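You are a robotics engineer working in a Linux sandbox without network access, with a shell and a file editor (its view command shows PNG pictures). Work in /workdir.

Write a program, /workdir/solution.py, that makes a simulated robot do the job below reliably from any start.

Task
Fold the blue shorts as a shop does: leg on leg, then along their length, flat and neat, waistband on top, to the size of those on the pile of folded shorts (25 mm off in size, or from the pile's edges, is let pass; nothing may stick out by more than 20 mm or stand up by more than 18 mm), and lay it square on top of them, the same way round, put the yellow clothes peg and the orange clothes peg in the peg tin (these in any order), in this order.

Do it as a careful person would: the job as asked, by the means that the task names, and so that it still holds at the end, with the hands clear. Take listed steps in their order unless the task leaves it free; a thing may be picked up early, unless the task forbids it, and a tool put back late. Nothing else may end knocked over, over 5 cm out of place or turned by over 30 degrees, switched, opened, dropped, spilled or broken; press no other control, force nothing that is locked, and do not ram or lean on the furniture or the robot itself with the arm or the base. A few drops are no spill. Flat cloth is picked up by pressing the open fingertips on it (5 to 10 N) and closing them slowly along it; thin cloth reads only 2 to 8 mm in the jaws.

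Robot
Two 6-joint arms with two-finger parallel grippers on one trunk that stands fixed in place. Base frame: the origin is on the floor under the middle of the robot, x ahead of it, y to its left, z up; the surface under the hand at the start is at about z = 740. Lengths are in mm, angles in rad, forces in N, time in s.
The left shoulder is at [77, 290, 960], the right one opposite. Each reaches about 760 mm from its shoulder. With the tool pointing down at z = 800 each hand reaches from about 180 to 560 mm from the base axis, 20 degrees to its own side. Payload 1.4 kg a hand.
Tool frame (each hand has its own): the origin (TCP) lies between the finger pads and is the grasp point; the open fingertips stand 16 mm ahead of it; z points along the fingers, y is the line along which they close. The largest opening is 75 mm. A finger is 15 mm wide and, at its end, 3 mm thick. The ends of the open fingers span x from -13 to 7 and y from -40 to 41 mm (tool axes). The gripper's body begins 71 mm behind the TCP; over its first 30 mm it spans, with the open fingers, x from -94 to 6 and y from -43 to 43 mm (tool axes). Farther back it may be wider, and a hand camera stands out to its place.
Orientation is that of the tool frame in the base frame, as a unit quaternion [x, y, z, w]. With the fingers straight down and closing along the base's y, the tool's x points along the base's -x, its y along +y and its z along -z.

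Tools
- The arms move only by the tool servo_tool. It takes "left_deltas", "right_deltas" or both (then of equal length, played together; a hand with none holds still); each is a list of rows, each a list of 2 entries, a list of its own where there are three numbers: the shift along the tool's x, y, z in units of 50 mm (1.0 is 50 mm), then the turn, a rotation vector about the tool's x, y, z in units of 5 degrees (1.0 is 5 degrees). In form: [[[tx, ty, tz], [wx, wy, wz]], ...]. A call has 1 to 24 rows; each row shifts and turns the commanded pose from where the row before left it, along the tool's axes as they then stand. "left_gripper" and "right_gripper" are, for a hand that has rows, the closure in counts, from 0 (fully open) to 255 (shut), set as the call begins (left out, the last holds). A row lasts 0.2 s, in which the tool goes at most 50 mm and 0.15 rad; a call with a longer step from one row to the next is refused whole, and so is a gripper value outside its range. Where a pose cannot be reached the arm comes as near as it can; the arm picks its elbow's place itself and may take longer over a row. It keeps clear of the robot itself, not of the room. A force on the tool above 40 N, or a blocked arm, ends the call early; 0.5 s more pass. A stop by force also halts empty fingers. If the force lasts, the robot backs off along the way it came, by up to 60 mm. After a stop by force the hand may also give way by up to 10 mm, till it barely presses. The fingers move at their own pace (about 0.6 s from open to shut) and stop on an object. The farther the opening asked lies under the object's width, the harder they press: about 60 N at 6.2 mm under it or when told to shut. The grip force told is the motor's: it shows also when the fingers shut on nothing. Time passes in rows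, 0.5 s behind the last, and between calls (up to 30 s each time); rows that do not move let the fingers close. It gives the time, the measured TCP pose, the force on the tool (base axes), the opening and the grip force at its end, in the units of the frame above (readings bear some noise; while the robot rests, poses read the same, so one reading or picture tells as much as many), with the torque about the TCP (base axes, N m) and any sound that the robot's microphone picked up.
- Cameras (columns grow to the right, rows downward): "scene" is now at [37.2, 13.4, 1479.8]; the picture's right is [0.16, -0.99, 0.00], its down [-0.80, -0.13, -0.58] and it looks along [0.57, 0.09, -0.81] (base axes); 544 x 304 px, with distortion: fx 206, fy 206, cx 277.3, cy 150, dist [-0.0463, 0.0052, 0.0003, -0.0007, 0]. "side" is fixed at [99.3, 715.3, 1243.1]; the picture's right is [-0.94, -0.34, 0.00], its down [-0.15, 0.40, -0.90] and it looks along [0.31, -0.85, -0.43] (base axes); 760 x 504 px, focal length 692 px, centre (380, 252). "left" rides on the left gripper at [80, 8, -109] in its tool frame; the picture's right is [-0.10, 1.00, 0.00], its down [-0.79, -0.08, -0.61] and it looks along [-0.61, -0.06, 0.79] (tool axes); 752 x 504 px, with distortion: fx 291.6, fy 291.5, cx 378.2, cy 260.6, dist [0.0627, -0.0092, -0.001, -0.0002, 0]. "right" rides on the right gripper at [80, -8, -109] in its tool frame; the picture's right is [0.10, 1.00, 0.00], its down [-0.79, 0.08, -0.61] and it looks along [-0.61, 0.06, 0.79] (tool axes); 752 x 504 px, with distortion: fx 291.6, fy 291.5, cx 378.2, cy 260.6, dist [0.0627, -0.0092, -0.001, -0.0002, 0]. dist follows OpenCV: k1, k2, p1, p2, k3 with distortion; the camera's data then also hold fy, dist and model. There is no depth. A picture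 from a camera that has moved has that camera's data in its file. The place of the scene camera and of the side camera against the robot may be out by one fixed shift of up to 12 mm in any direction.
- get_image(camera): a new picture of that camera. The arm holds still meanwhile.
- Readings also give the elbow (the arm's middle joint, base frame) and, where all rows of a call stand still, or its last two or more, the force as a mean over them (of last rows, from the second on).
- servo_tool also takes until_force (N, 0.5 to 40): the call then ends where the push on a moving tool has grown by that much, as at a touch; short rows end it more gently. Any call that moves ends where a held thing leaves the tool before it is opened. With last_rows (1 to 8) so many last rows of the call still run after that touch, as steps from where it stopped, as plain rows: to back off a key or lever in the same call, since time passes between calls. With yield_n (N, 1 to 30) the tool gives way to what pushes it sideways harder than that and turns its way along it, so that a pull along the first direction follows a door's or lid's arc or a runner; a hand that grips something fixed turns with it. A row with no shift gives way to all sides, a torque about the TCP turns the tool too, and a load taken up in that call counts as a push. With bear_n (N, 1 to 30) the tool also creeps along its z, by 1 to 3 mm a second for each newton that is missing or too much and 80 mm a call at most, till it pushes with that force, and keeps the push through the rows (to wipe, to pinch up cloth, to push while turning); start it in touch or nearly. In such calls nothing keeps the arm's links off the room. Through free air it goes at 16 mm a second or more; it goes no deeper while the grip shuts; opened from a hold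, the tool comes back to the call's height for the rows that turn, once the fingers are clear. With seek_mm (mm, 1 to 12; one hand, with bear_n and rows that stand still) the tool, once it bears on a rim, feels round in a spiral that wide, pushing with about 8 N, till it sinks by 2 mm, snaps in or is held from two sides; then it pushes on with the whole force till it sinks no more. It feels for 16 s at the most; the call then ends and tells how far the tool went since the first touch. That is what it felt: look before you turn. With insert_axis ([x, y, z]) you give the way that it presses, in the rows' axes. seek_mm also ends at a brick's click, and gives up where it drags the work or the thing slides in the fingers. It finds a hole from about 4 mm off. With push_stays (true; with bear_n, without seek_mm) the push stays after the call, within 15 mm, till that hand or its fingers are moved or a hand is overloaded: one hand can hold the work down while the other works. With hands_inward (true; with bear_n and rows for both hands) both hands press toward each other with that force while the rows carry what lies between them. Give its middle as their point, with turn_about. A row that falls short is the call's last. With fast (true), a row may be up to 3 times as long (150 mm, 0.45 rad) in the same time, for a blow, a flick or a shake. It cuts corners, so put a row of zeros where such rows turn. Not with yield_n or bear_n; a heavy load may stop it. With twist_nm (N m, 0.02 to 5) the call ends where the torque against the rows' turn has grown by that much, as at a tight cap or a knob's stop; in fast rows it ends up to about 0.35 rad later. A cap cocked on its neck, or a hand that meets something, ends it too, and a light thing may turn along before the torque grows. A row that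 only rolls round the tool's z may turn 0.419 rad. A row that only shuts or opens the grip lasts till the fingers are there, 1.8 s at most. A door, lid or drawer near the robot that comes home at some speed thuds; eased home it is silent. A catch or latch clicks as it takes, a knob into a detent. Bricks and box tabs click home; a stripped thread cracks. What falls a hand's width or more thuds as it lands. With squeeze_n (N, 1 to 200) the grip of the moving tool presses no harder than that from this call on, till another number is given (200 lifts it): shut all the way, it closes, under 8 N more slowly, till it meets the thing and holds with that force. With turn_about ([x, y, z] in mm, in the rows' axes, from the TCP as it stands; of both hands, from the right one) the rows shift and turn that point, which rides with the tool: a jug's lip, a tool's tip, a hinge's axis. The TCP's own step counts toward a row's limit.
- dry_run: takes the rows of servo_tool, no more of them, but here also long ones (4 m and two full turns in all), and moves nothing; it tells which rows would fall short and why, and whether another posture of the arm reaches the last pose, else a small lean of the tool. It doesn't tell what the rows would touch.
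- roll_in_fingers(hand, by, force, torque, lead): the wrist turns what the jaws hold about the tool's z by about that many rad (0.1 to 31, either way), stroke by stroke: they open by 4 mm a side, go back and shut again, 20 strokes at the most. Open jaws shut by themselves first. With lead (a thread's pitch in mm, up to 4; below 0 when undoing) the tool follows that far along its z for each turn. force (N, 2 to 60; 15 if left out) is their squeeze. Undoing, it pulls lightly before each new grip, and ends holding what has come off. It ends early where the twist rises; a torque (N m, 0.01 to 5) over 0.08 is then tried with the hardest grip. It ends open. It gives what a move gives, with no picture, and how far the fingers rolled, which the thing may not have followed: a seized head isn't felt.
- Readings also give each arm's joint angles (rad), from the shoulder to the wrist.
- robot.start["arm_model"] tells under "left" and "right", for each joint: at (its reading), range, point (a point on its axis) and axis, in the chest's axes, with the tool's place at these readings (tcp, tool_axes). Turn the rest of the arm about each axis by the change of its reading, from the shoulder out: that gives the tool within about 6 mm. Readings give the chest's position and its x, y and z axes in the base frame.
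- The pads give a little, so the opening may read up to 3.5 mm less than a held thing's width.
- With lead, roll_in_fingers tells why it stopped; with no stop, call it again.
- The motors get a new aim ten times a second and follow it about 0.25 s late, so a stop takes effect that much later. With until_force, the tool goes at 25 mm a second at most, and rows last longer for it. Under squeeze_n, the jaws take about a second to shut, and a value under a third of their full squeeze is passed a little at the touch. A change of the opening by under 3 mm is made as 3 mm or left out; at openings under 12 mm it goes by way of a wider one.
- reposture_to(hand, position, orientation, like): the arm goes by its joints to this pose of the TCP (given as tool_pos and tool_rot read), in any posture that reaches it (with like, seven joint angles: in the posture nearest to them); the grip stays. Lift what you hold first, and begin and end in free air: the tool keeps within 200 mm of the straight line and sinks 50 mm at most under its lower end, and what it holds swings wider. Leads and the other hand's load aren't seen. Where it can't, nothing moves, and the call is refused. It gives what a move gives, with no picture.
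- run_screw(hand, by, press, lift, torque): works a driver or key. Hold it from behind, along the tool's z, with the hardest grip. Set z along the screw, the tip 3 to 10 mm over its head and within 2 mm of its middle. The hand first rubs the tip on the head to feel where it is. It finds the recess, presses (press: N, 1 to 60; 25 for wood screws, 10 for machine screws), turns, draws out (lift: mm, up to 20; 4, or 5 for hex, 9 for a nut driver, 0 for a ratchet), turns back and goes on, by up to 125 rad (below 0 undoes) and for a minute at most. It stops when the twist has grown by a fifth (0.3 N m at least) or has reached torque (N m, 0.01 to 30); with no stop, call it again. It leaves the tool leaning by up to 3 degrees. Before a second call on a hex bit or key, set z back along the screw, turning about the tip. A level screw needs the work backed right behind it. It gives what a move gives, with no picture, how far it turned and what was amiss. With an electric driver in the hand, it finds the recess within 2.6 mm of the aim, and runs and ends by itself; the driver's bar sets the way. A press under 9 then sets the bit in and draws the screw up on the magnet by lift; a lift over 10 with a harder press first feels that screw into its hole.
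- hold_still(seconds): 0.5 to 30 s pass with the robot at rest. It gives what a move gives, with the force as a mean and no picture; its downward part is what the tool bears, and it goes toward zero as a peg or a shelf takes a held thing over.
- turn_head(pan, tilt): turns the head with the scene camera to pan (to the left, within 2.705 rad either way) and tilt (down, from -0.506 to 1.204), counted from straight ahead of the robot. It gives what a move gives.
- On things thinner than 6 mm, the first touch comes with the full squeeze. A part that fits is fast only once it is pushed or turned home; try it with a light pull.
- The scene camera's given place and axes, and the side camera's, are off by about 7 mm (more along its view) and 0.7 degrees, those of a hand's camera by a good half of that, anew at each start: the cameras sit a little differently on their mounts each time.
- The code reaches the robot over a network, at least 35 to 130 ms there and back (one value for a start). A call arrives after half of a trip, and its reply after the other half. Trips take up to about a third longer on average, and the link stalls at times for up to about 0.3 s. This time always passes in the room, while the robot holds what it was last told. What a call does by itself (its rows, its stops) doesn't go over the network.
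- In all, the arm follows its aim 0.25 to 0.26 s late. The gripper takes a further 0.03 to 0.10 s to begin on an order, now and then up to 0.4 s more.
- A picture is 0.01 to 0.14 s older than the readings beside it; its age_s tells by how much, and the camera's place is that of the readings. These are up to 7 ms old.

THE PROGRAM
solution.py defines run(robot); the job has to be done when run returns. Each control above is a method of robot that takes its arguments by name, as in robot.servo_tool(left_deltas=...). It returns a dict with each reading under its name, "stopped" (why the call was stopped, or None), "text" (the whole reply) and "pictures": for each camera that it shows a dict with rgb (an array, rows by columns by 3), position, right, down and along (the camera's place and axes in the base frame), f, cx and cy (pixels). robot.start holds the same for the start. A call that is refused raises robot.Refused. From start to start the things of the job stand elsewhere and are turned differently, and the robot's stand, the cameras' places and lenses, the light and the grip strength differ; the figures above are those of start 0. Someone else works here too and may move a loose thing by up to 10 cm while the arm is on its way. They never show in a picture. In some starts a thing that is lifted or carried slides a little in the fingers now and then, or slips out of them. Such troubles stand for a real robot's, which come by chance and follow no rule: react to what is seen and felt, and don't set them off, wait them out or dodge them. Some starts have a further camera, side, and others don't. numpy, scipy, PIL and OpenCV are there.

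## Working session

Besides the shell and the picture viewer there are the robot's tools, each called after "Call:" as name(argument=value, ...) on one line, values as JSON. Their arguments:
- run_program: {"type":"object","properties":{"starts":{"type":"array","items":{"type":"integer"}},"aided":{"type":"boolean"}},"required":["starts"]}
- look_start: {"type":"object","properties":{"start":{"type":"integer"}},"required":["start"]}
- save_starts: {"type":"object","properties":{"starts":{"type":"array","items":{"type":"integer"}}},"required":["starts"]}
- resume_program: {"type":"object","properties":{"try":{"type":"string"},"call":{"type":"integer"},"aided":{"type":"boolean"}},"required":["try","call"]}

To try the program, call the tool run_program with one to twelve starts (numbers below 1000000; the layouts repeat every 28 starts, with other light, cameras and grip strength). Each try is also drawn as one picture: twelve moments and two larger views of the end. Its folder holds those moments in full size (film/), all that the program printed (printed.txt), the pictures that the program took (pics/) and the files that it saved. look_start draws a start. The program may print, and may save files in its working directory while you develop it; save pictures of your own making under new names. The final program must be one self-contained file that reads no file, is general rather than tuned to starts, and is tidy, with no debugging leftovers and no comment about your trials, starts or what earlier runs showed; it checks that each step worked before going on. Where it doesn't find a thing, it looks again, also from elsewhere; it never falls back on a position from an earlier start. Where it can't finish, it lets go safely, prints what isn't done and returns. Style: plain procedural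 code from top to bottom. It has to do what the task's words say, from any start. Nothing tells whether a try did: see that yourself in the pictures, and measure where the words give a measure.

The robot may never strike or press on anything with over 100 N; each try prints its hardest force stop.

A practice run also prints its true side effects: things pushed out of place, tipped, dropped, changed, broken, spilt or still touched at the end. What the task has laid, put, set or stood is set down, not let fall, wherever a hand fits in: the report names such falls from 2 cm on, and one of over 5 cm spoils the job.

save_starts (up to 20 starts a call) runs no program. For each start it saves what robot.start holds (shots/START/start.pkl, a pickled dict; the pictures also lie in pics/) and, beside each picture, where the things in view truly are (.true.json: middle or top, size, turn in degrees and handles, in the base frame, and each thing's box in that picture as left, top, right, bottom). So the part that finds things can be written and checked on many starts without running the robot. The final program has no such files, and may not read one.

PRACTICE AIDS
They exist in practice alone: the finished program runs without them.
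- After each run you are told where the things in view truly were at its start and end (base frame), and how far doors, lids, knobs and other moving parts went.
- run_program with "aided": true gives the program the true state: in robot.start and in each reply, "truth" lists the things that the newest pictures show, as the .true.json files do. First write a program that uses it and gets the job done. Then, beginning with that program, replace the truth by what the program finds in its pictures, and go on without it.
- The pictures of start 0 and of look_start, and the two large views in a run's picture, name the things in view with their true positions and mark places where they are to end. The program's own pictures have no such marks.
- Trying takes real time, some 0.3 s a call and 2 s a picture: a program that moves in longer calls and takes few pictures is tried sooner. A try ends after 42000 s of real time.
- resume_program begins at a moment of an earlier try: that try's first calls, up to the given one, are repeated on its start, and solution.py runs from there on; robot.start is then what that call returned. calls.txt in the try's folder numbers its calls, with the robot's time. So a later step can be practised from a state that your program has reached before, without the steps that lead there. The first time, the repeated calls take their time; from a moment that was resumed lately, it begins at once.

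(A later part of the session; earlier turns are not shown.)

```bash
cd /workdir/dev; wc -l sol.py devtail.py e11.py; sed -n 1,420p sol.py
```

```text
  804 sol.py
   49 devtail.py
   83 e11.py
  936 total
"""Fold the blue shorts, lay them on the pile, then put both clothes pegs in the tin.

Lengths are in mm and angles in degrees. A hand's pose is (fingertip point, rotation matrix).
A flat thing's frame is (x, y, heading); within it u runs away from the robot and v to the left.
"""
import cv2
import numpy as np
from scipy.optimize import least_squares
from scipy.spatial.transform import Rotation, Slerp

LEFT, RIGHT = HANDS = ('left', 'right')
TIP = np.array([0, 0, 14.0])
ARM_BASE = {LEFT: np.array([60, 300, 960.0]), RIGHT: np.array([60, -300, 960.0])}
JOINT_LOW = np.array([-1.536, 0.035, -1.536, 0.035, -2.059])
JOINT_HIGH = np.array([2.059, 3.054, 1.536, 3.107, 2.059])
HEAD_VIEWS = ((0.3, 1.05), (-0.25, 1.1), (0.6, 0.95))
TABLE_AREA = (120, 1000, -700, 800)

TABLE_Z, CLOTH_Z, HALVED_Z, PILE_EDGE_Z, PILE_Z, RIM_Z = 740, 744, 748, 766, 772, 790
TIN_RADIUS = 52
# Outlines: the shorts from the middle of the hem line, the pile from its near left corner.
LEG = [(187, 0), (172, 14), (150, 20), (0, 36), (0, 316), (170, 299), (190, 286), (260, 275),
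       (300, 264), (340, 248), (380, 230), (435, 200), (484, 195), (477, 0)]
FLAT_SHORTS = LEG + [(u, -v) for u, v in LEG[-2:0:-1]]
LEG_ON_LEG = [(u, -v) for u, v in LEG]
PILE = [(1, -5), (120, 0), (273, 2), (269, -60), (272, -188), (235, -192), (201, -212), (199, -280),
        (178, -303), (60, -294), (25, -286), (-1, -272)]
PILE_LENGTH = 278

state = {}


class Failed(Exception):
    """A step could not be done."""


# ---------------------------------------------------------------- geometry

def turn(axis, angle):
    return Rotation.from_euler(axis, angle, degrees=True).as_matrix()


def downward(heading, tilt=0):
    """Fingers down, leaning by tilt toward heading; the camera is on the opposite side."""
    return turn('z', heading) @ turn('y', 180 - tilt)


def point(frame, u, v, z):
    return np.array([frame[0], frame[1], z]) + turn('z', frame[2]) @ [u, v, 0]


def within(frame, points):
    """The (u, v) of base-frame points."""
    return (np.asarray(points)[..., :2] - frame[:2]) @ turn('z', frame[2])[:2, :2]


def reachable(hand, pose, stretch=495):
    """Whether the arm takes this pose, off its joint limits and with the wrist within stretch."""
    tip, rot = pose
    wrist = tip - 180.3 * rot[:, 2] - 44.1 * rot[:, 0] - ARM_BASE[hand]
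    out = np.array([*wrist[:2], 0]) / np.hypot(*wrist[:2])
    pitch = (np.arctan2(rot[:, 2] @ out, rot[2, 2]) + np.pi / 2) % (2 * np.pi) - np.pi / 2
    r, z = wrist @ out - 20 - 74 * np.sin(pitch), wrist[2] - 74 * np.cos(pitch)
    if not 20 < np.hypot(r, z) <= stretch:
        return False
    upper, lower = 264, 252.2
    bend = np.arccos((r * r + z * z - upper ** 2 - lower ** 2) / (2 * upper * lower))
    shoulder = np.arctan2(r, z) - np.arctan2(lower * np.sin(bend), upper + lower * np.cos(bend))
    elbow = bend + np.arctan2(60, 245)
    swivel = np.arccos(np.clip(np.cross(out, rot[:, 2])[2], -1, 1))
    across = np.cos(pitch) * out - [0, 0, np.sin(pitch)]
    roll = np.arctan2(rot[:, 0] @ np.cross(rot[:, 2], across), rot[:, 0] @ across)
    joints = np.array([shoulder, elbow, pitch - shoulder - elbow, swivel, roll])
    return bool(((joints > JOINT_LOW + 0.05) & (joints < JOINT_HIGH - 0.05)).all())


def leaning(hand, tip, heading):
    """The most upright rotation with this heading in which the hand reaches the point."""
    out = np.degrees(np.arctan2(*(tip - ARM_BASE[hand])[1::-1]))
    for lean in range(0, 65, 5):
        rot = turn('z', out) @ turn('y', -lean) @ turn('z', -out) @ downward(heading)
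        if reachable(hand, (tip, rot), 490):
            break
    return rot


# ---------------------------------------------------------------- moving

def read(hand):
    """The hand's pose as its motors tell it."""
    rot = Rotation.from_quat(state['reading'][hand + '_tool_rot']).as_matrix()
    return np.array(state['reading'][hand + '_tool_pos']) + rot @ TIP, rot


def as_true(hand, pose):
    offset, skew = state['hand error'][hand]
    return pose[0] + offset, pose[1] @ skew


def as_read(hand, pose):
    offset, skew = state['hand error'][hand]
    return pose[0] - offset, pose[1] @ skew.T


def fingertips(hand):
    return as_true(hand, read(hand))[0]


def opening(hand):
    return state['reading'][hand + '_grip_width']


def apart(a, b):
    """Distance and angle (rad) between two poses."""
    shift = max(np.linalg.norm(b[0] - a[0]), np.linalg.norm(b[0] - a[0] - (b[1] - a[1]) @ TIP))
    return shift, Rotation.from_matrix(a[1].T @ b[1]).magnitude()


def rows_along(start, poses):
    rows = []
    for (p, r), (q, s) in zip([start] + poses, poses):
        shift = r.T @ (q - s @ TIP - p + r @ TIP)
        spin = Rotation.from_matrix(r.T @ s).as_rotvec(degrees=True)
        rows.append([(shift / 50).tolist(), (spin / 5).tolist()])
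    return rows


def follow(paths, step=30, grip=None, **options):
    """Lead each hand through its poses in rows of at most step mm. False if the robot stopped."""
    aim = state['aim']
    fast = step > 50
    step_angle = min(0.44, step * 0.003) if fast else 0.145
    poses = {hand: [aim[hand]] for hand in paths}
    for goals in zip(*paths.values()):
        goals = [as_read(hand, goal) for hand, goal in zip(paths, goals)]
        gaps = [apart(poses[hand][-1], goal) for hand, goal in zip(paths, goals)]
        count = int(max(max(d / step, a / step_angle) for d, a in gaps)) + 1
        for hand, (q, s) in zip(paths, goals):
            p, r = poses[hand][-1]
            rotations = Slerp([0, count], Rotation.from_matrix([r, s]))
            poses[hand] += [(p + (q - p) * k / count, rotations(k).as_matrix()) for k in range(1, count + 1)]
    if fast:
        options['fast'] = True
    for first in range(1, max(map(len, poses.values())), 24):
        for hand in paths:
            part = poses[hand][first:first + 24]
            options[hand + '_deltas'] = rows_along(aim[hand], part)
            if grip is not None:
                options[hand + '_gripper'] = int(round(255 * (1 - min(grip, 75) / 75)))
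        reply = state['reading'] = state['robot'].servo_tool(**options)
        for hand in paths:
            aim[hand] = poses[hand][first:first + 24][-1]
            distance, angle = apart(aim[hand], read(hand))
            if reply['stopped'] or 'out of reach' in reply['text'] and (distance > 30 or angle > 0.1):
                aim[hand] = read(hand)
        if reply['stopped']:
            print('Stopped:', reply['stopped'])
            return False
    return True


def go(goals, step=30, **options):
    return follow({hand: [pose] for hand, pose in goals.items()}, step, **options)


def shift(hands, by, step=20, **options):
    aims = {hand: as_true(hand, state['aim'][hand]) for hand in hands}
    return go({hand: (p + by, r) for hand, (p, r) in aims.items()}, step, **options)


def set_fingers(hands, width, **options):
    shift(hands, 0, grip=width, **options)


def settle(hand, goal, tries=1):
    """The soft arm rests off its aim: move the aim until the fingertips are at the goal."""
    for _ in range(tries):
        error = goal - fingertips(hand)
        if np.linalg.norm(error) > 2.5:
            shift([hand], np.clip(error, -25, 25), 30)


def stand_aside(hands=HANDS):
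    """Take the hands out of the scene camera's view of the table."""
    aside = {LEFT: (np.array([300, 480, 950.0]), downward(45)),
             RIGHT: (np.array([220, -520, 1000.0]), downward(20, 10))}
    state['hand error'].update({hand: (np.zeros(3), np.eye(3)) for hand in hands})
    for _ in range(2):
        go({hand: aside[hand] for hand in hands}, 100)
        astray = [hand for hand in hands if np.any(np.array(apart(aside[hand], read(hand))) > (40, 0.15))]
        if not astray:
            return
        state['aim'].update({hand: read(hand) for hand in astray})


def press(poses, width, depth):
    """Set the open fingertips on the cloth and aim depth below it, which presses with about 10 N."""
    follow({hand: [(p + [0, 0, 40], r), (p + [0, 0, 10], r)] for hand, (p, r) in poses.items()}, grip=width)
    go({hand: (p + (p - fingertips(hand)) * [1, 1, 0] - [0, 0, depth], r) for hand, (p, r) in poses.items()}, 15)


def pinch(hands):
    """Close slowly along the cloth, then hold it firmly."""
    set_fingers(hands, 0, squeeze_n=5)
    set_fingers(hands, 0, squeeze_n=200)


# ---------------------------------------------------------------- pictures

def corrected(picture, camera):
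    """The picture with its camera's place corrected and its colours balanced on the brown table."""
    rgb = picture['rgb'].astype(np.float32) + 1
    warmth, yellowness = tints(rgb)
    table = (abs(warmth - 0.185) < 0.115) & (abs(yellowness - 0.14) < 0.14) & (abs(rgb[..., 1] - 108) < 58)
    level = 100
    if table.mean() > 0.03:
        level = np.median(rgb[..., 1][table])
        rgb *= np.exp([0.16 - np.median(warmth[table]), 0, np.median(yellowness[table]) - 0.12])
    axes = np.array([picture['right'], picture['down'], picture['along']])
    error = state['camera error'][camera]
    position = picture['position'] + (error if camera == 'scene' else error @ axes)
    return dict(picture, rgb=rgb * np.float32(100 / level), position=position, axes=axes)


def look(camera):
    return corrected(state['robot'].get_image(camera=camera)['pictures'][camera], camera)


def pixel(picture, points):
    x, y, depth = np.moveaxis((points - picture['position']) @ picture['axes'].T, -1, 0)
    x, y = x / np.maximum(depth, 1), y / np.maximum(depth, 1)
    k1, k2, p1, p2, k3 = picture.get('dist', np.zeros(5))
    r2 = x * x + y * y
    gain = 1 + k1 * r2 + k2 * r2 ** 2 + k3 * r2 ** 3
    column = picture['f'] * (x * gain + 2 * p1 * x * y + p2 * (r2 + 2 * x * x)) + picture['cx']
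    row = picture.get('fy', picture['f']) * (y * gain + 2 * p2 * x * y + p1 * (r2 + 2 * y * y)) + picture['cy']
    return np.where(((r2 < 3.2) & (depth > 1))[..., None], np.stack([column, row], -1), -9)


def top_view(picture, z, area, step, frame=(0, 0, 0)):
    """The colours (NaN where unseen) and the (u, v) of a grid on the level plane at z."""
    u, v = np.meshgrid(np.arange(area[0], area[1], step), np.arange(area[2], area[3], step), indexing='ij')
    points = np.dstack([u, v, 0 * u]) @ turn('z', frame[2]).T + [frame[0], frame[1], z]
    pixels = pixel(picture, points).astype(np.float32)
    return cv2.remap(picture['rgb'], pixels, None, cv2.INTER_LINEAR, borderValue=[np.nan] * 3), np.dstack([u, v])


def around(place, radius):
    return place[0] - radius, place[0] + radius, place[1] - radius, place[1] + radius


def tints(rgb):
    return np.log(rgb[..., 0] / rgb[..., 1]), np.log(rgb[..., 1] / rgb[..., 2])


def coloured(rgb, colour):
    """Which pixels have the colour."""
    warmth, yellowness = tints(rgb)
    tests = {'blue': (warmth < -0.09) & (warmth + yellowness < -0.2),
             'red': (warmth > 0.32) & (yellowness < 0.2),
             'yellow': (warmth < 0.33) & (yellowness > 0.4),
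             'orange': (warmth > 0.4) & (yellowness > 0.2),
             'tin': (abs(warmth - 0.04) < 0.06) & (abs(yellowness - 0.17) < 0.11) & (rgb[..., 1] > 60),
             'robot': (abs(warmth + 0.02) < 0.08) & (abs(yellowness + 0.03) < 0.09) & (rgb[..., 1] < 110),
             'table': (abs(warmth - 0.18) < 0.07) & (abs(yellowness - 0.13) < 0.1)}
    return (tests[colour] & (rgb.max(-1) > 20)).astype(np.uint8)


def patches(mask):
    """The mask's outer contours as (row, column) arrays, the largest first."""
    contours = cv2.findContours(mask, cv2.RETR_EXTERNAL, cv2.CHAIN_APPROX_NONE)[0]
    return [c[:, 0, ::-1] for c in sorted(contours, key=cv2.contourArea, reverse=True)]


# ---------------------------------------------------------------- finding things

def cloth_edge(picture, colour, z, area=TABLE_AREA, step=2.0):
    """Points round the largest patch of the colour, and which of them are its real edge."""
    rgb, xy = top_view(picture, z, area, step)
    found = patches(cv2.morphologyEx(coloured(rgb, colour), cv2.MORPH_OPEN, np.ones((3, 3))))
    if not found:
        return np.zeros((0, 2)), np.zeros(0, bool)
    hidden = cv2.morphologyEx(coloured(rgb, 'robot') | np.isnan(rgb[..., 0]), cv2.MORPH_OPEN, np.ones((5, 5)))
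    cells = tuple(found[0][::2].T)
    return xy[cells], cv2.dilate(hidden, np.ones((7, 7)))[cells] == 0


def off_outline(points, outline):
    corners = np.array(outline, float)
    sides = np.roll(corners, -1, 0) - corners
    offsets = points[:, None] - corners
    along = np.clip((offsets * sides).sum(-1) / (sides * sides).sum(-1), 0, 1)
    return np.linalg.norm(offsets - along[..., None] * sides, axis=-1).min(1)


def find_cloth(picture, colour, z, outline, free_scale=False):
    """Frame, scale and edge points of the cloth with this outline, or None."""
    edge, real = cloth_edge(picture, colour, z)
    if real.sum() < 120:
        return None

    def gaps(q):
        return off_outline(within(q, edge[real]) / (q[3] / 500 if free_scale else 1), outline)

    q = np.array([*(edge.min(0) + edge.max(0) - np.min(outline, 0) - np.max(outline, 0)) / 2, 0, 500])
    for tolerance in (20, 4):
        q = least_squares(gaps, q, loss='cauchy', f_scale=tolerance, x_scale=[1, 1, 0.2, 1], max_nfev=40).x
    return (q[:3], q[3] / 500, edge) if (gaps(q) < 15).mean() > 0.6 and abs(q[3] - 500) < 40 else None


def find_flat_shorts(picture):
    return find_cloth(picture, 'blue', CLOTH_Z, FLAT_SHORTS, free_scale=True)


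def find_halved_shorts(picture):
    return find_cloth(picture, 'blue', HALVED_Z, LEG_ON_LEG)


def find_pile(picture):
    return find_cloth(picture, 'red', PILE_EDGE_Z, PILE)


def find_peg(picture, colour, area=TABLE_AREA, step=2.0):
    """Frame of the bright, slim patch of the colour that is most like a peg, or None."""
    rgb, xy = top_view(picture, TABLE_Z + 9, area, step)
    mask = cv2.morphologyEx(coloured(rgb, colour), cv2.MORPH_CLOSE, np.ones((int(8 / step) | 1,) * 2))
    best, least = None, 2.5
    for patch in patches(mask)[:12]:
        points = xy[tuple(patch.T)].astype(np.float32)
        hull = cv2.convexHull(points)
        if cv2.contourArea(hull) < 500:
            continue
        moments = cv2.moments(hull)
        heading = np.degrees(np.arctan2(2 * moments['mu11'], moments['mu20'] - moments['mu02'])) / 2
        local = within(np.array([0, 0, heading]), points)
        length, width = np.ptp(local, axis=0)
        middle = (local.min(0) + local.max(0)) / 2
        frame = np.array([*point((0, 0, heading), *middle, 0)[:2], heading])
        u, v = np.moveaxis(abs(within(frame, xy)), -1, 0)
        inside = (u < length / 2) & (v < width / 2)
        ring = (u < length / 2 + 14) & (v < width / 2 + 14) & ~inside
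        bright = np.nanpercentile(rgb[inside][:, 0], 85)
        cost = (abs(length - 78) / 20 + max(width - 30, 0) / 6 + max(170 - bright, 0) / 25
                + 2 * (1 - coloured(rgb[ring], 'table').mean()))
        if cost < least:
            best, least = frame, cost
    return best


def find_tin(picture, area=TABLE_AREA, step=2.0):
    """Middle of the tin, from its silhouette on the plane of its rim, or None."""
    rgb, xy = top_view(picture, RIM_Z, area, step)
    evidence = coloured(rgb, 'tin').astype(np.float32) - coloured(rgb, 'table')
    eye = picture['position']
    shrink = (eye[2] - RIM_Z) / (eye[2] - TABLE_Z)
    angles = np.linspace(0, 2 * np.pi, 48)
    rim = TIN_RADIUS * np.stack([np.cos(angles), np.sin(angles)], -1)
    place, half = xy.mean((0, 1)), int(85 / step)
    for _ in range(3):
        foot = (0.94 * rim + place - eye[:2]) * shrink + eye[:2] - place
        body = np.zeros((2 * half + 1,) * 2, np.uint8)
        cv2.fillConvexPoly(body, cv2.convexHull(np.int32(np.round(np.vstack([rim, foot])[:, ::-1] / step + half))), 1)
        ring = cv2.dilate(body, cv2.getStructuringElement(cv2.MORPH_ELLIPSE, (int(28 / step) | 1,) * 2)) - body
        scores = [cv2.filter2D(evidence, -1, k / np.float32(k.sum()), borderType=cv2.BORDER_CONSTANT)
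                  for k in (body, ring)]
        score = np.minimum(scores[0], 0.5 + scores[0] / 2) - 0.6 * scores[1]
        best = np.unravel_index(score.argmax(), score.shape)
        place = xy[best]
    return place if scores[0][best] > 0.35 and scores[1][best] < -0.15 else None


def search(find, name):
    """Look for a thing with the scene camera, from other head poses if need be."""
    for view in (HEAD_VIEWS[0],) + HEAD_VIEWS:
        if view != state['head']:
            state['robot'].turn_head(pan=view[0], tilt=view[1])
            state['head'] = view
        found = find(look('scene'))
        if found is not None:
            return found
        stand_aside()
    raise Failed('cannot find ' + name)


# ---------------------------------------------------------------- calibrating

def align_hand_camera(hand):
    """With blue cloth behind the open fingers, put the camera where it sees their tips in place."""
    picture = look(hand)
    tip, rot = read(hand)
    misses = []
    for side in (-1, 1):
        expected = pixel(picture, tip + rot @ [4.3, side * (opening(hand) / 2 + 2), 2])
        column, row = np.round(expected).astype(int) - 25
        rows, columns = np.nonzero(coloured(picture['rgb'][row:row + 60, column:column + 51], 'blue') == 0)
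        if len(rows) and rows.min() > 0:
            misses.append([column + columns[rows < rows.min() + 3].mean(), row + rows.min()] - expected)
    if len(misses) == 2 and np.linalg.norm(misses[0] - misses[1]) < 10:
        depth = (tip - picture['position']) @ picture['axes'][2]
        state['camera error'][hand][:2] -= np.mean(misses, 0) * depth / picture['f']


def locate_hand(hand, colour, z, outline, frame):
    """Learn how the hand truly stands in this posture from its view of a cloth's known outline."""
    picture = look(hand)
    tip, rot = read(hand)
    edge, real = cloth_edge(picture, colour, z, around(tip, 400), 1.5)
    rays = np.column_stack([edge, np.full(len(edge), z)])[real] - picture['position']
    weights = 250 * abs(rays[:, 2]) / (rays ** 2).sum(1)
    rays, weights = rays[weights > 0.15], weights[weights > 0.15]
    if len(rays) < 50:
        return False

    def gaps(q):
        skew = rot @ Rotation.from_rotvec(q[3:], degrees=True).as_matrix() @ rot.T
        eye, turned = tip + q[:3] + skew @ (picture['position'] - tip), rays @ skew.T
        return off_outline(within(frame, eye + turned * (z - eye[2]) / turned[:, 2:]), outline) * weights

    def misfit(q, tolerance):
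        robust = tolerance * np.sqrt(np.log1p((gaps(q) / tolerance) ** 2))
```

```bash
cd /workdir/dev; sed -n 420,810p sol.py
```

```text
        robust = tolerance * np.sqrt(np.log1p((gaps(q) / tolerance) ** 2))
        return np.concatenate([robust * np.sqrt(30 / len(rays)), q / [12, 12, 8, 2, 2, 2]])

    q = np.zeros(6)
    for tolerance in (20, 6, 2):
        q = least_squares(misfit, q, args=(tolerance,), x_scale=[4, 4, 4, 1, 1, 1], max_nfev=40).x
    if (gaps(q) < 4).mean() < 0.6 or np.linalg.norm(q[:3]) > 55 or np.linalg.norm(q[3:]) > 10:
        return False
    state['hand error'][hand] = q[:3], Rotation.from_rotvec(q[3:], degrees=True).as_matrix()
    return True


def locate_from(poses, colour, z, outline, frame, width):
    """Take the hands to these poses and locate them there, else from higher up."""
    go(poses, 100, grip=width)
    lost = list(poses)
    for _ in range(3):
        set_fingers(lost, width)
        lost = [hand for hand in lost if not locate_hand(hand, colour, z, outline, frame)]
        if not lost:
            return True
        shift(lost, np.array([0, 0, 40]), 45)
    return False


# ---------------------------------------------------------------- leg on leg

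def hem_in_view(frame):
    rgb, _ = top_view(look('scene'), TABLE_Z, (-16, -6, -280, 280), 2.0, frame)
    return coloured(rgb, 'table').mean() > 0.5


def slide_shorts_out(frame):
    """Press on the shorts with both hands and slide them away from the robot's platform."""
    slide = np.array([max(243 - frame[0], 30), 0, 0])
    spots = {LEFT: point(frame, 400, 165, CLOTH_Z), RIGHT: point(frame, 400, -165, CLOTH_Z)}
    poses = {hand: (spot, leaning(hand, spot + slide, 0)) for hand, spot in spots.items()}
    go({hand: (p + [-40, 0, 150], r) for hand, (p, r) in poses.items()}, 100)
    press(poses, 75, 18)
    shift(HANDS, slide, 15)
    shift(HANDS, np.array([-20, 0, 110]), 45)
    stand_aside()


def survey_flat_shorts():
    """Their frame, once they lie clear of the platform. Their size tells the scene camera's height."""
    for _ in range(3):
        frame, scale, _ = search(find_flat_shorts, 'the flat blue shorts')
        if hem_in_view(frame):
            break
        slide_shorts_out(frame)
    height = state['robot'].start['pictures']['scene']['position'][2] - CLOTH_Z
    state['camera error']['scene'][2] += height * (1 / scale - 1)
    return search(find_flat_shorts, 'the flat blue shorts')[0]


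def pinch_hem(frame, rot):
    """Gather the left leg's hem near its corner. Gives the u of the cloth's end in the fingers."""
    for u in (20, 25, 16, 31):
        press({LEFT: (point(frame, u, 280, CLOTH_Z), rot @ turn('x', -2))}, 40, 17)
        pinch([LEFT])
        if opening(LEFT) > 0.7:
            return u + 16
        set_fingers([LEFT], 40)
        shift([LEFT], np.array([0, 0, 45]), 45)
    raise Failed('cannot pinch the hem')


def fold_leg_on_leg():
    frame = survey_flat_shorts()
    heading = frame[2]
    tilt = next((t for t in (0, 10, 15, 20, 25)
                 if reachable(LEFT, (point(frame, 45, -300, 790), downward(heading - 90, t)), 500)), 30)
    go({LEFT: (point(frame, 70, 170, 820), downward(heading))}, 100, grip=40)
    set_fingers([LEFT], 40)
    align_hand_camera(LEFT)

    # Locate the hand where it will let go, then where it will pinch.
    errors = []
    for v, rot in ((-295, downward(heading - 90, tilt)), (285, downward(heading + 90, tilt))):
        go({LEFT: (point(frame, 50, 0, 850), downward(heading))}, 100)
        if not locate_from({LEFT: (point(frame, 35, v, 805), rot)}, 'blue', CLOTH_Z, FLAT_SHORTS, frame, 40):
            raise Failed('the hand camera does not see the hem where it should be')
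        errors.append(state['hand error'][LEFT])
    state['camera error']['scene'][:2] -= (errors[0][0] + errors[1][0])[:2] / 2

    # A low arc that bulges forward keeps the leg taut, so that it lands without pleats.
    u = pinch_hem(frame, downward(heading + 90, tilt))
    end = point(frame, u, -within(frame, fingertips(LEFT))[1] - 6, CLOTH_Z + 12)
    state['hand error'][LEFT] = errors[0]
    start = as_true(LEFT, state['aim'][LEFT])[0]
    arc = []
    for s in np.linspace(0, 1, 25)[1:]:
        tip = start + (end - start) * s + turn('z', heading) @ [80 * np.sin(np.pi * s) ** 0.8, 0, 0]
        tip[2] = CLOTH_Z + np.interp(s, [0, 0.04, 0.1, 0.17, 0.25, 0.42, 0.93, 1], [0, 36, 59, 69, 69, 56, 51, 23])
        arc.append((tip, downward(heading + 90 - 180 * min(1, 2 * s) ** 0.8, tilt * abs(2 * s - 1))))
    follow({LEFT: arc}, 149)
    settle(LEFT, end, 2)
    set_fingers([LEFT], 30)
    shift([LEFT], np.array([0, 0, 50]))
    go({LEFT: (np.array([330, 200, 950.0]), downward(-40, 10))}, 100)
    stand_aside()


# ---------------------------------------------------------------- along the length, onto the pile

def holding(frame, u, z, pitch, right_tilt):
    """Both hands' poses on a line across the frame, the fingers pitched forward by pitch.

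    The right hand is tilted only as far as its reach needs, to keep its camera over the cloth.
    The left turns with the pitch to point along its arm, which lets it reach farthest.
    """
    forward = turn('y', -pitch)
    rots = {LEFT: turn('z', -np.interp(pitch, [60, 90], [0, 12])) @ forward @ downward(-90, 33),
            RIGHT: forward @ downward(85, right_tilt)}
    return {hand: (point(frame, u, state['grips'][hand], z), turn('z', frame[2]) @ rots[hand]) for hand in HANDS}


def carry(waypoints, step):
    return follow({hand: [(w[hand][0] + state['sag'][hand], w[hand][1]) for w in waypoints] for hand in HANDS}, step)


def over_pile(pile, u, z, pitch, right_tilt=-8):
    """Holding poses within the left arm's reach: it pitches more if need be, else u is cut short."""
    for u in np.arange(u, u - 300, -4):
        for left_pitch in np.arange(pitch, 91, 5):
            tip, rot = holding(pile, u, z, left_pitch, 0)[LEFT]
            if reachable(LEFT, as_read(LEFT, (tip + state['sag'][LEFT], rot)), 506):
                return {LEFT: (tip, rot), RIGHT: holding(pile, u, z, pitch, right_tilt)[RIGHT]}
    raise Failed('the pile is out of reach')


def allow_for_sag(poses, axes):
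    """Add what the hands miss the poses by to their later aims, sideways alike for both."""
    misses = np.array([poses[hand][0] - fingertips(hand) for hand in HANDS])
    misses[:, 1] = misses[:, 1].mean()
    for hand, miss in zip(HANDS, misses):
        state['sag'][hand] = np.clip(state['sag'][hand] + miss * axes, -30, 30)


def pinch_across(poses):
    """Gather both legs in each hand. The opening tells one leg from two."""
    press(poses, 75, 22)
    pinch(HANDS)
    for roll in (0, 4, -4, 0):
        weak = [hand for hand in HANDS if opening(hand) < 5]
        if not weak:
            break
        set_fingers(weak, 75)
        if roll:
            press({hand: (poses[hand][0], poses[hand][1] @ turn('x', roll)) for hand in weak}, 75, 26)
        else:
            shift(weak, np.array([0, 0, -6]))
        pinch(weak)
    if min(map(opening, HANDS)) < 1:
        raise Failed('cannot pinch the shorts across')


def lift_halved_shorts(pile):
    """Lift them by their cross fold, so that waist and hem hang down side by side."""
    frame, _, edge = search(find_halved_shorts, 'the shorts lying leg on leg')
    outline = cv2.approxPolyDP(edge.astype(np.float32), 2, True)[:, 0]
    local = within(frame, edge)
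    fold = np.median(local[(abs(local[:, 0] - 225) < 25) & (local[:, 1] > -100), 1])
    frame = np.array([*point(frame, 0, fold, 0)[:2], frame[2]])
    state['grips'] = {LEFT: -24, RIGHT: -250}
    state['sag'] = {hand: np.zeros(3) for hand in HANDS}

    # Locate the empty hands over the pile, in the posture in which they will lay the shorts down.
    if not locate_from(over_pile(pile, 20, 890, 50, 0), 'red', PILE_EDGE_Z, PILE, pile, 75):
        print('The hand cameras did not both match the pile.')
    errors_at_pile = dict(state['hand error'])

    tilt = next((t for t in (15, 20, 25, 30)
                 if reachable(RIGHT, holding(frame, 203, 785, 0, t)[RIGHT], 500)), 35)
    if not locate_from(holding(frame, 200, 840, 0, tilt), 'blue', HALVED_Z, outline, np.zeros(3), 75):
        print('The hand cameras did not both match the shorts.')
    pinch_across(holding(frame, 190, HALVED_Z - 2, 0, tilt))
    left = within(frame, fingertips(LEFT))[1]
    state['grips'] = {LEFT: left, RIGHT: left - np.linalg.norm(fingertips(LEFT) - fingertips(RIGHT)) + 2}
    carry([holding(frame, 192, 800, 0, tilt), holding(frame, 200, 950, 25, tilt - 5),
           holding(frame - [0, 110, 0], 200, 1090, 45, tilt - 15)], 40)
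    state['hand error'].update(errors_at_pile)


def farthest_hold(pile):
    """How far over the pile both hands reach (u), and the least pitch that this takes."""
    for pitch in (50, 60, 70, 80, 90):
        far = max((u for u in range(30, 311, 5)
                   if all(reachable(hand, as_read(hand, holding(pile, u, z, pitch, -8)[hand]), 506)
                          for hand in HANDS for z in (1090, 890))), default=30)
        if far >= 300:
            break
    return far, pitch


def lay_out(pile, swing):
    """Land the hanging ends at the pile's far edge and draw the fold back to its near edge.

    Where the arms do not reach that far, a gentle swing carries the ends the rest of the way.
    """
    far, pitch = farthest_hold(pile)
    if far >= 300:
        ready = holding(pile, far, 1065, pitch, -8)
        landing = [(0, 1010), (-45, 975), (-170, 900)]
    else:
        far = min(far, 220)
        swing += 160 if far < 190 else 120
        ready = holding(pile, far - swing, 1085, pitch, -8)
        landing = [(-swing / 2, 1085), (0, 1085), (0, 1020), (0, 960), (-15, 925), (-35, 900)]
    carry([ready], 40)
    carry([ready] * 3, 40)
    allow_for_sag(ready, [0, 1, 1])
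    carry([ready] * 3, 40)
    carry([holding(pile, far + du, z, max(50, pitch + min(0, z - 985) * 0.15), -8) for du, z in landing],
          25 if far >= 300 else 149)
    middle = min(far - 20, 85)
    pitch = next((p for p in (50, 55, 60, 65)
                  if reachable(LEFT, as_read(LEFT, holding(pile, middle, 835, p, 0)[LEFT]), 503)), 70)
    near = holding(pile, 46, 802, 50, 0)
    carry([holding(pile, middle, 835, pitch, -8), near], 20)
    allow_for_sag(near, [1, 1, 1])


def measure_packet(pile):
    """Edges of the blue cloth in the pile's frame: far waist, shortest waist, far hem, left, right."""
    rgb, uv = top_view(look('scene'), PILE_Z + 8, (-60, 420, -420, 120), 2.0, pile)
    blue = cv2.morphologyEx(coloured(rgb, 'blue'), cv2.MORPH_OPEN, np.ones((3, 3))) > 0
    u, v = uv[:, 0, 0], uv[0, :, 1]
    far = np.where(blue, u[:, None], -60).max(0)
    left = np.median(np.where(blue, v, -420).max(1)[(u > 140) & (u < 230)])
    right = np.median(np.where(blue, v, 120).min(1)[(u > 120) & (u < 170)])
    waist = far[abs(v - np.clip(left, -100, 60) + 97) < 75]
    hem = far[abs(v - np.clip(right, -380, -220) - 40) < 15]
    return np.median(waist), waist.min(), np.median(hem), left, right


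def fold_onto_pile():
    pile = search(find_pile, 'the pile of folded shorts')[0]
    lift_halved_shorts(pile)
    seen = find_pile(look('scene'))
    if seen is not None and np.linalg.norm(seen[0][:2] - pile[:2]) > 15:
        pile = seen[0]
    swing = 0
    for attempts_left in (3, 2, 1, 0):
        if min(map(opening, HANDS)) < 1:
            raise Failed('the shorts slipped out of the fingers')
        lay_out(pile, swing)
        waist, shortest, hem, left, right = measure_packet(pile)
        aside = (left + right + 308) / 2
        print(f'Laid out: waist at {waist:.0f} (least {shortest:.0f}), hem at {hem:.0f}, sides {left:.0f} {right:.0f}.')
        if (waist > 272 and shortest > 255 and hem > 175 and abs(aside) < 14) or not attempts_left:
            break
        state['grips'] = {hand: v - np.clip(aside, -25, 25) * 0.7 for hand, v in state['grips'].items()}
        swing += 20 * (waist < 272)
        carry([holding(pile, 70, 900, 65, -8), holding(pile, 80, 1040, 80, -8)], 30)
    u = np.clip(min(waist - 256, 32), 18, 32)
    down = holding(pile, u, PILE_Z + 13, 48, 5)
    carry([down], 15)
    allow_for_sag(down, [1, 1, 0.5])
    carry([down], 15)
    set_fingers(HANDS, 22)
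    shift(HANDS, turn('z', pile[2]) @ [-45, 0, 55], 15)
    shift(HANDS, np.array([-30, 0, 90]), 45)
    stand_aside()
    waist, shortest, hem, left, right = measure_packet(pile)
    print(f'On the pile: waist at {waist:.0f} (least {shortest:.0f}), hem at {hem:.0f}, sides {left:.0f} {right:.0f}.')
    return max(abs(waist - PILE_LENGTH), PILE_LENGTH - shortest, abs(left), abs(right + 308)) < 25


# ---------------------------------------------------------------- the pegs

def peg_pose(peg, z):
    """Fingers across the peg, leaning back near the platform and forward near the pile."""
    heading = (peg[2] + 90) % 180 - 90
    if peg[0] < 235:
        heading = np.clip(heading, -35, 35)
    options = [(np.array([*point((*peg[:2], h), -4, 0, 0)[:2], z]), downward(h, tilt))
               for tilt in (12 if peg[0] > 320 else -6, 25) for h in (heading, heading - np.copysign(180, heading))]
    return next((pose for pose in options if reachable(RIGHT, (pose[0] * [1, 1, 0] + [0, 0, 800], pose[1]))), options[0])


def pick_up_peg(colour, peg):
    """Gives the height of the fingertips at the grip, or None if the peg is not in the hand."""
    go({RIGHT: peg_pose(peg, 880)}, 100, grip=45)
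    for _ in range(4):
        go({RIGHT: peg_pose(peg, 820)}, 100)
        seen = find_peg(look(RIGHT), colour, around(peg, 170), 1.0)
        if seen is None:
            return None
        peg, moved = seen, np.linalg.norm(seen[:2] - peg[:2])
        if moved < 35:
            break
    go({RIGHT: peg_pose(peg, 780)})
    seen = find_peg(look(RIGHT), colour, around(peg, 100), 1.0)
    if seen is None or np.linalg.norm(seen[:2] - peg[:2]) > 20:
        return None
    settle(RIGHT, peg_pose(seen, 772)[0], 2)
    shift([RIGHT], np.array([0, 0, -36]), 15)
    set_fingers([RIGHT], 0, squeeze_n=25)
    z = fingertips(RIGHT)[2]
    return z if 10 < opening(RIGHT) < 30 and shift([RIGHT], np.array([0, 0, 42])) and opening(RIGHT) > 10 else None


def lies_in_tin(picture, colour, tin):
    rgb, xy = top_view(picture, TABLE_Z + 14, around(tin, 50), 1.0)
    return coloured(rgb, colour)[np.linalg.norm(xy - tin, axis=-1) < 42].sum() > 250


def set_peg_in_tin(colour, tin, z, side):
    """Carry the peg low, lift it over the rim and let go just above the tin's floor."""
    rot = downward(0, 8 if tin[0] > 320 else -6)
    here = fingertips(RIGHT)
    way = np.array([*(tin - here[:2]), 0])
    rise = here + way * max(0, 1 - 125 / np.linalg.norm(way))
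    held = state['aim'][RIGHT][1]
    if not follow({RIGHT: [(rise, held), (np.array([*rise[:2], z + 72]), held), (np.array([*tin, z + 72]), rot)]}, 45):
        return False
    for _ in range(4):
        seen = find_tin(look(RIGHT), around(tin, 170), 1.0)
        if seen is None:
            seen = search(find_tin, 'the peg tin')
        tin, moved = seen, np.linalg.norm(seen - tin)
        if moved < 25:
            break
        go({RIGHT: (np.array([*tin, z + 72]), rot)})
    settle(RIGHT, np.array([tin[0] - 4, tin[1] + side, z + 66]), 2)
    width = opening(RIGHT)
    if width < 10 or not shift([RIGHT], np.array([0, 0, -58]), 15):
        return False
    settle(RIGHT, np.array([*fingertips(RIGHT)[:2], min(z + 12, fingertips(RIGHT)[2])]))
    set_fingers([RIGHT], width + 10)
    shift([RIGHT], np.array([0, 0, 90]), 25)
    return lies_in_tin(look(RIGHT), colour, tin)


def put_peg_away(colour, side):
    for _ in range(5):
        tin = search(find_tin, 'the peg tin')
        if lies_in_tin(look('scene'), colour, tin):
            return True
        peg = search(lambda picture: find_peg(picture, colour), f'the {colour} peg')
        z = pick_up_peg(colour, peg)
        done = z is not None and set_peg_in_tin(colour, tin, z, side)
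        if not done:
            set_fingers([RIGHT], min(opening(RIGHT) + 12, 45))
        shift([RIGHT], np.array([0, 0, max(890 - fingertips(RIGHT)[2], 0)]), 45)
        stand_aside([RIGHT])
        if done:
            return True
    return False


# ---------------------------------------------------------------- the job

def let_go():
    """Lower whatever is still held, open the fingers and take the hands away."""
    busy = [hand for hand in HANDS if 1 < opening(hand) < 25]
    if busy:
        shift(busy, np.array([0, 0, min(0, 800 - min(fingertips(hand)[2] for hand in busy))]), until_force=15)
    set_fingers(HANDS, 35)
    shift(HANDS, np.array([0, 0, 90]))
    stand_aside()


def fold_shorts():
    fold_leg_on_leg()
    return fold_onto_pile()


def run(robot):
    state.update({'robot': robot, 'reading': robot.start, 'head': None,
                  'camera error': {camera: np.zeros(3) for camera in ('scene', *HANDS)},
                  'hand error': {hand: (np.zeros(3), np.eye(3)) for hand in HANDS}})
    state['aim'] = {hand: read(hand) for hand in HANDS}
    stand_aside()
    steps = (('the blue shorts folded square on the pile', fold_shorts),
             ('the yellow peg in the tin', lambda: put_peg_away('yellow', -11)),
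             ('the orange peg in the tin', lambda: put_peg_away('orange', 11)))
    for name, step in steps:
        try:
            print('Done:' if step() else 'Not done:', name)
        except (Failed, robot.Refused) as reason:
            print(f'Not done: {name} ({reason})')
            let_go()
```

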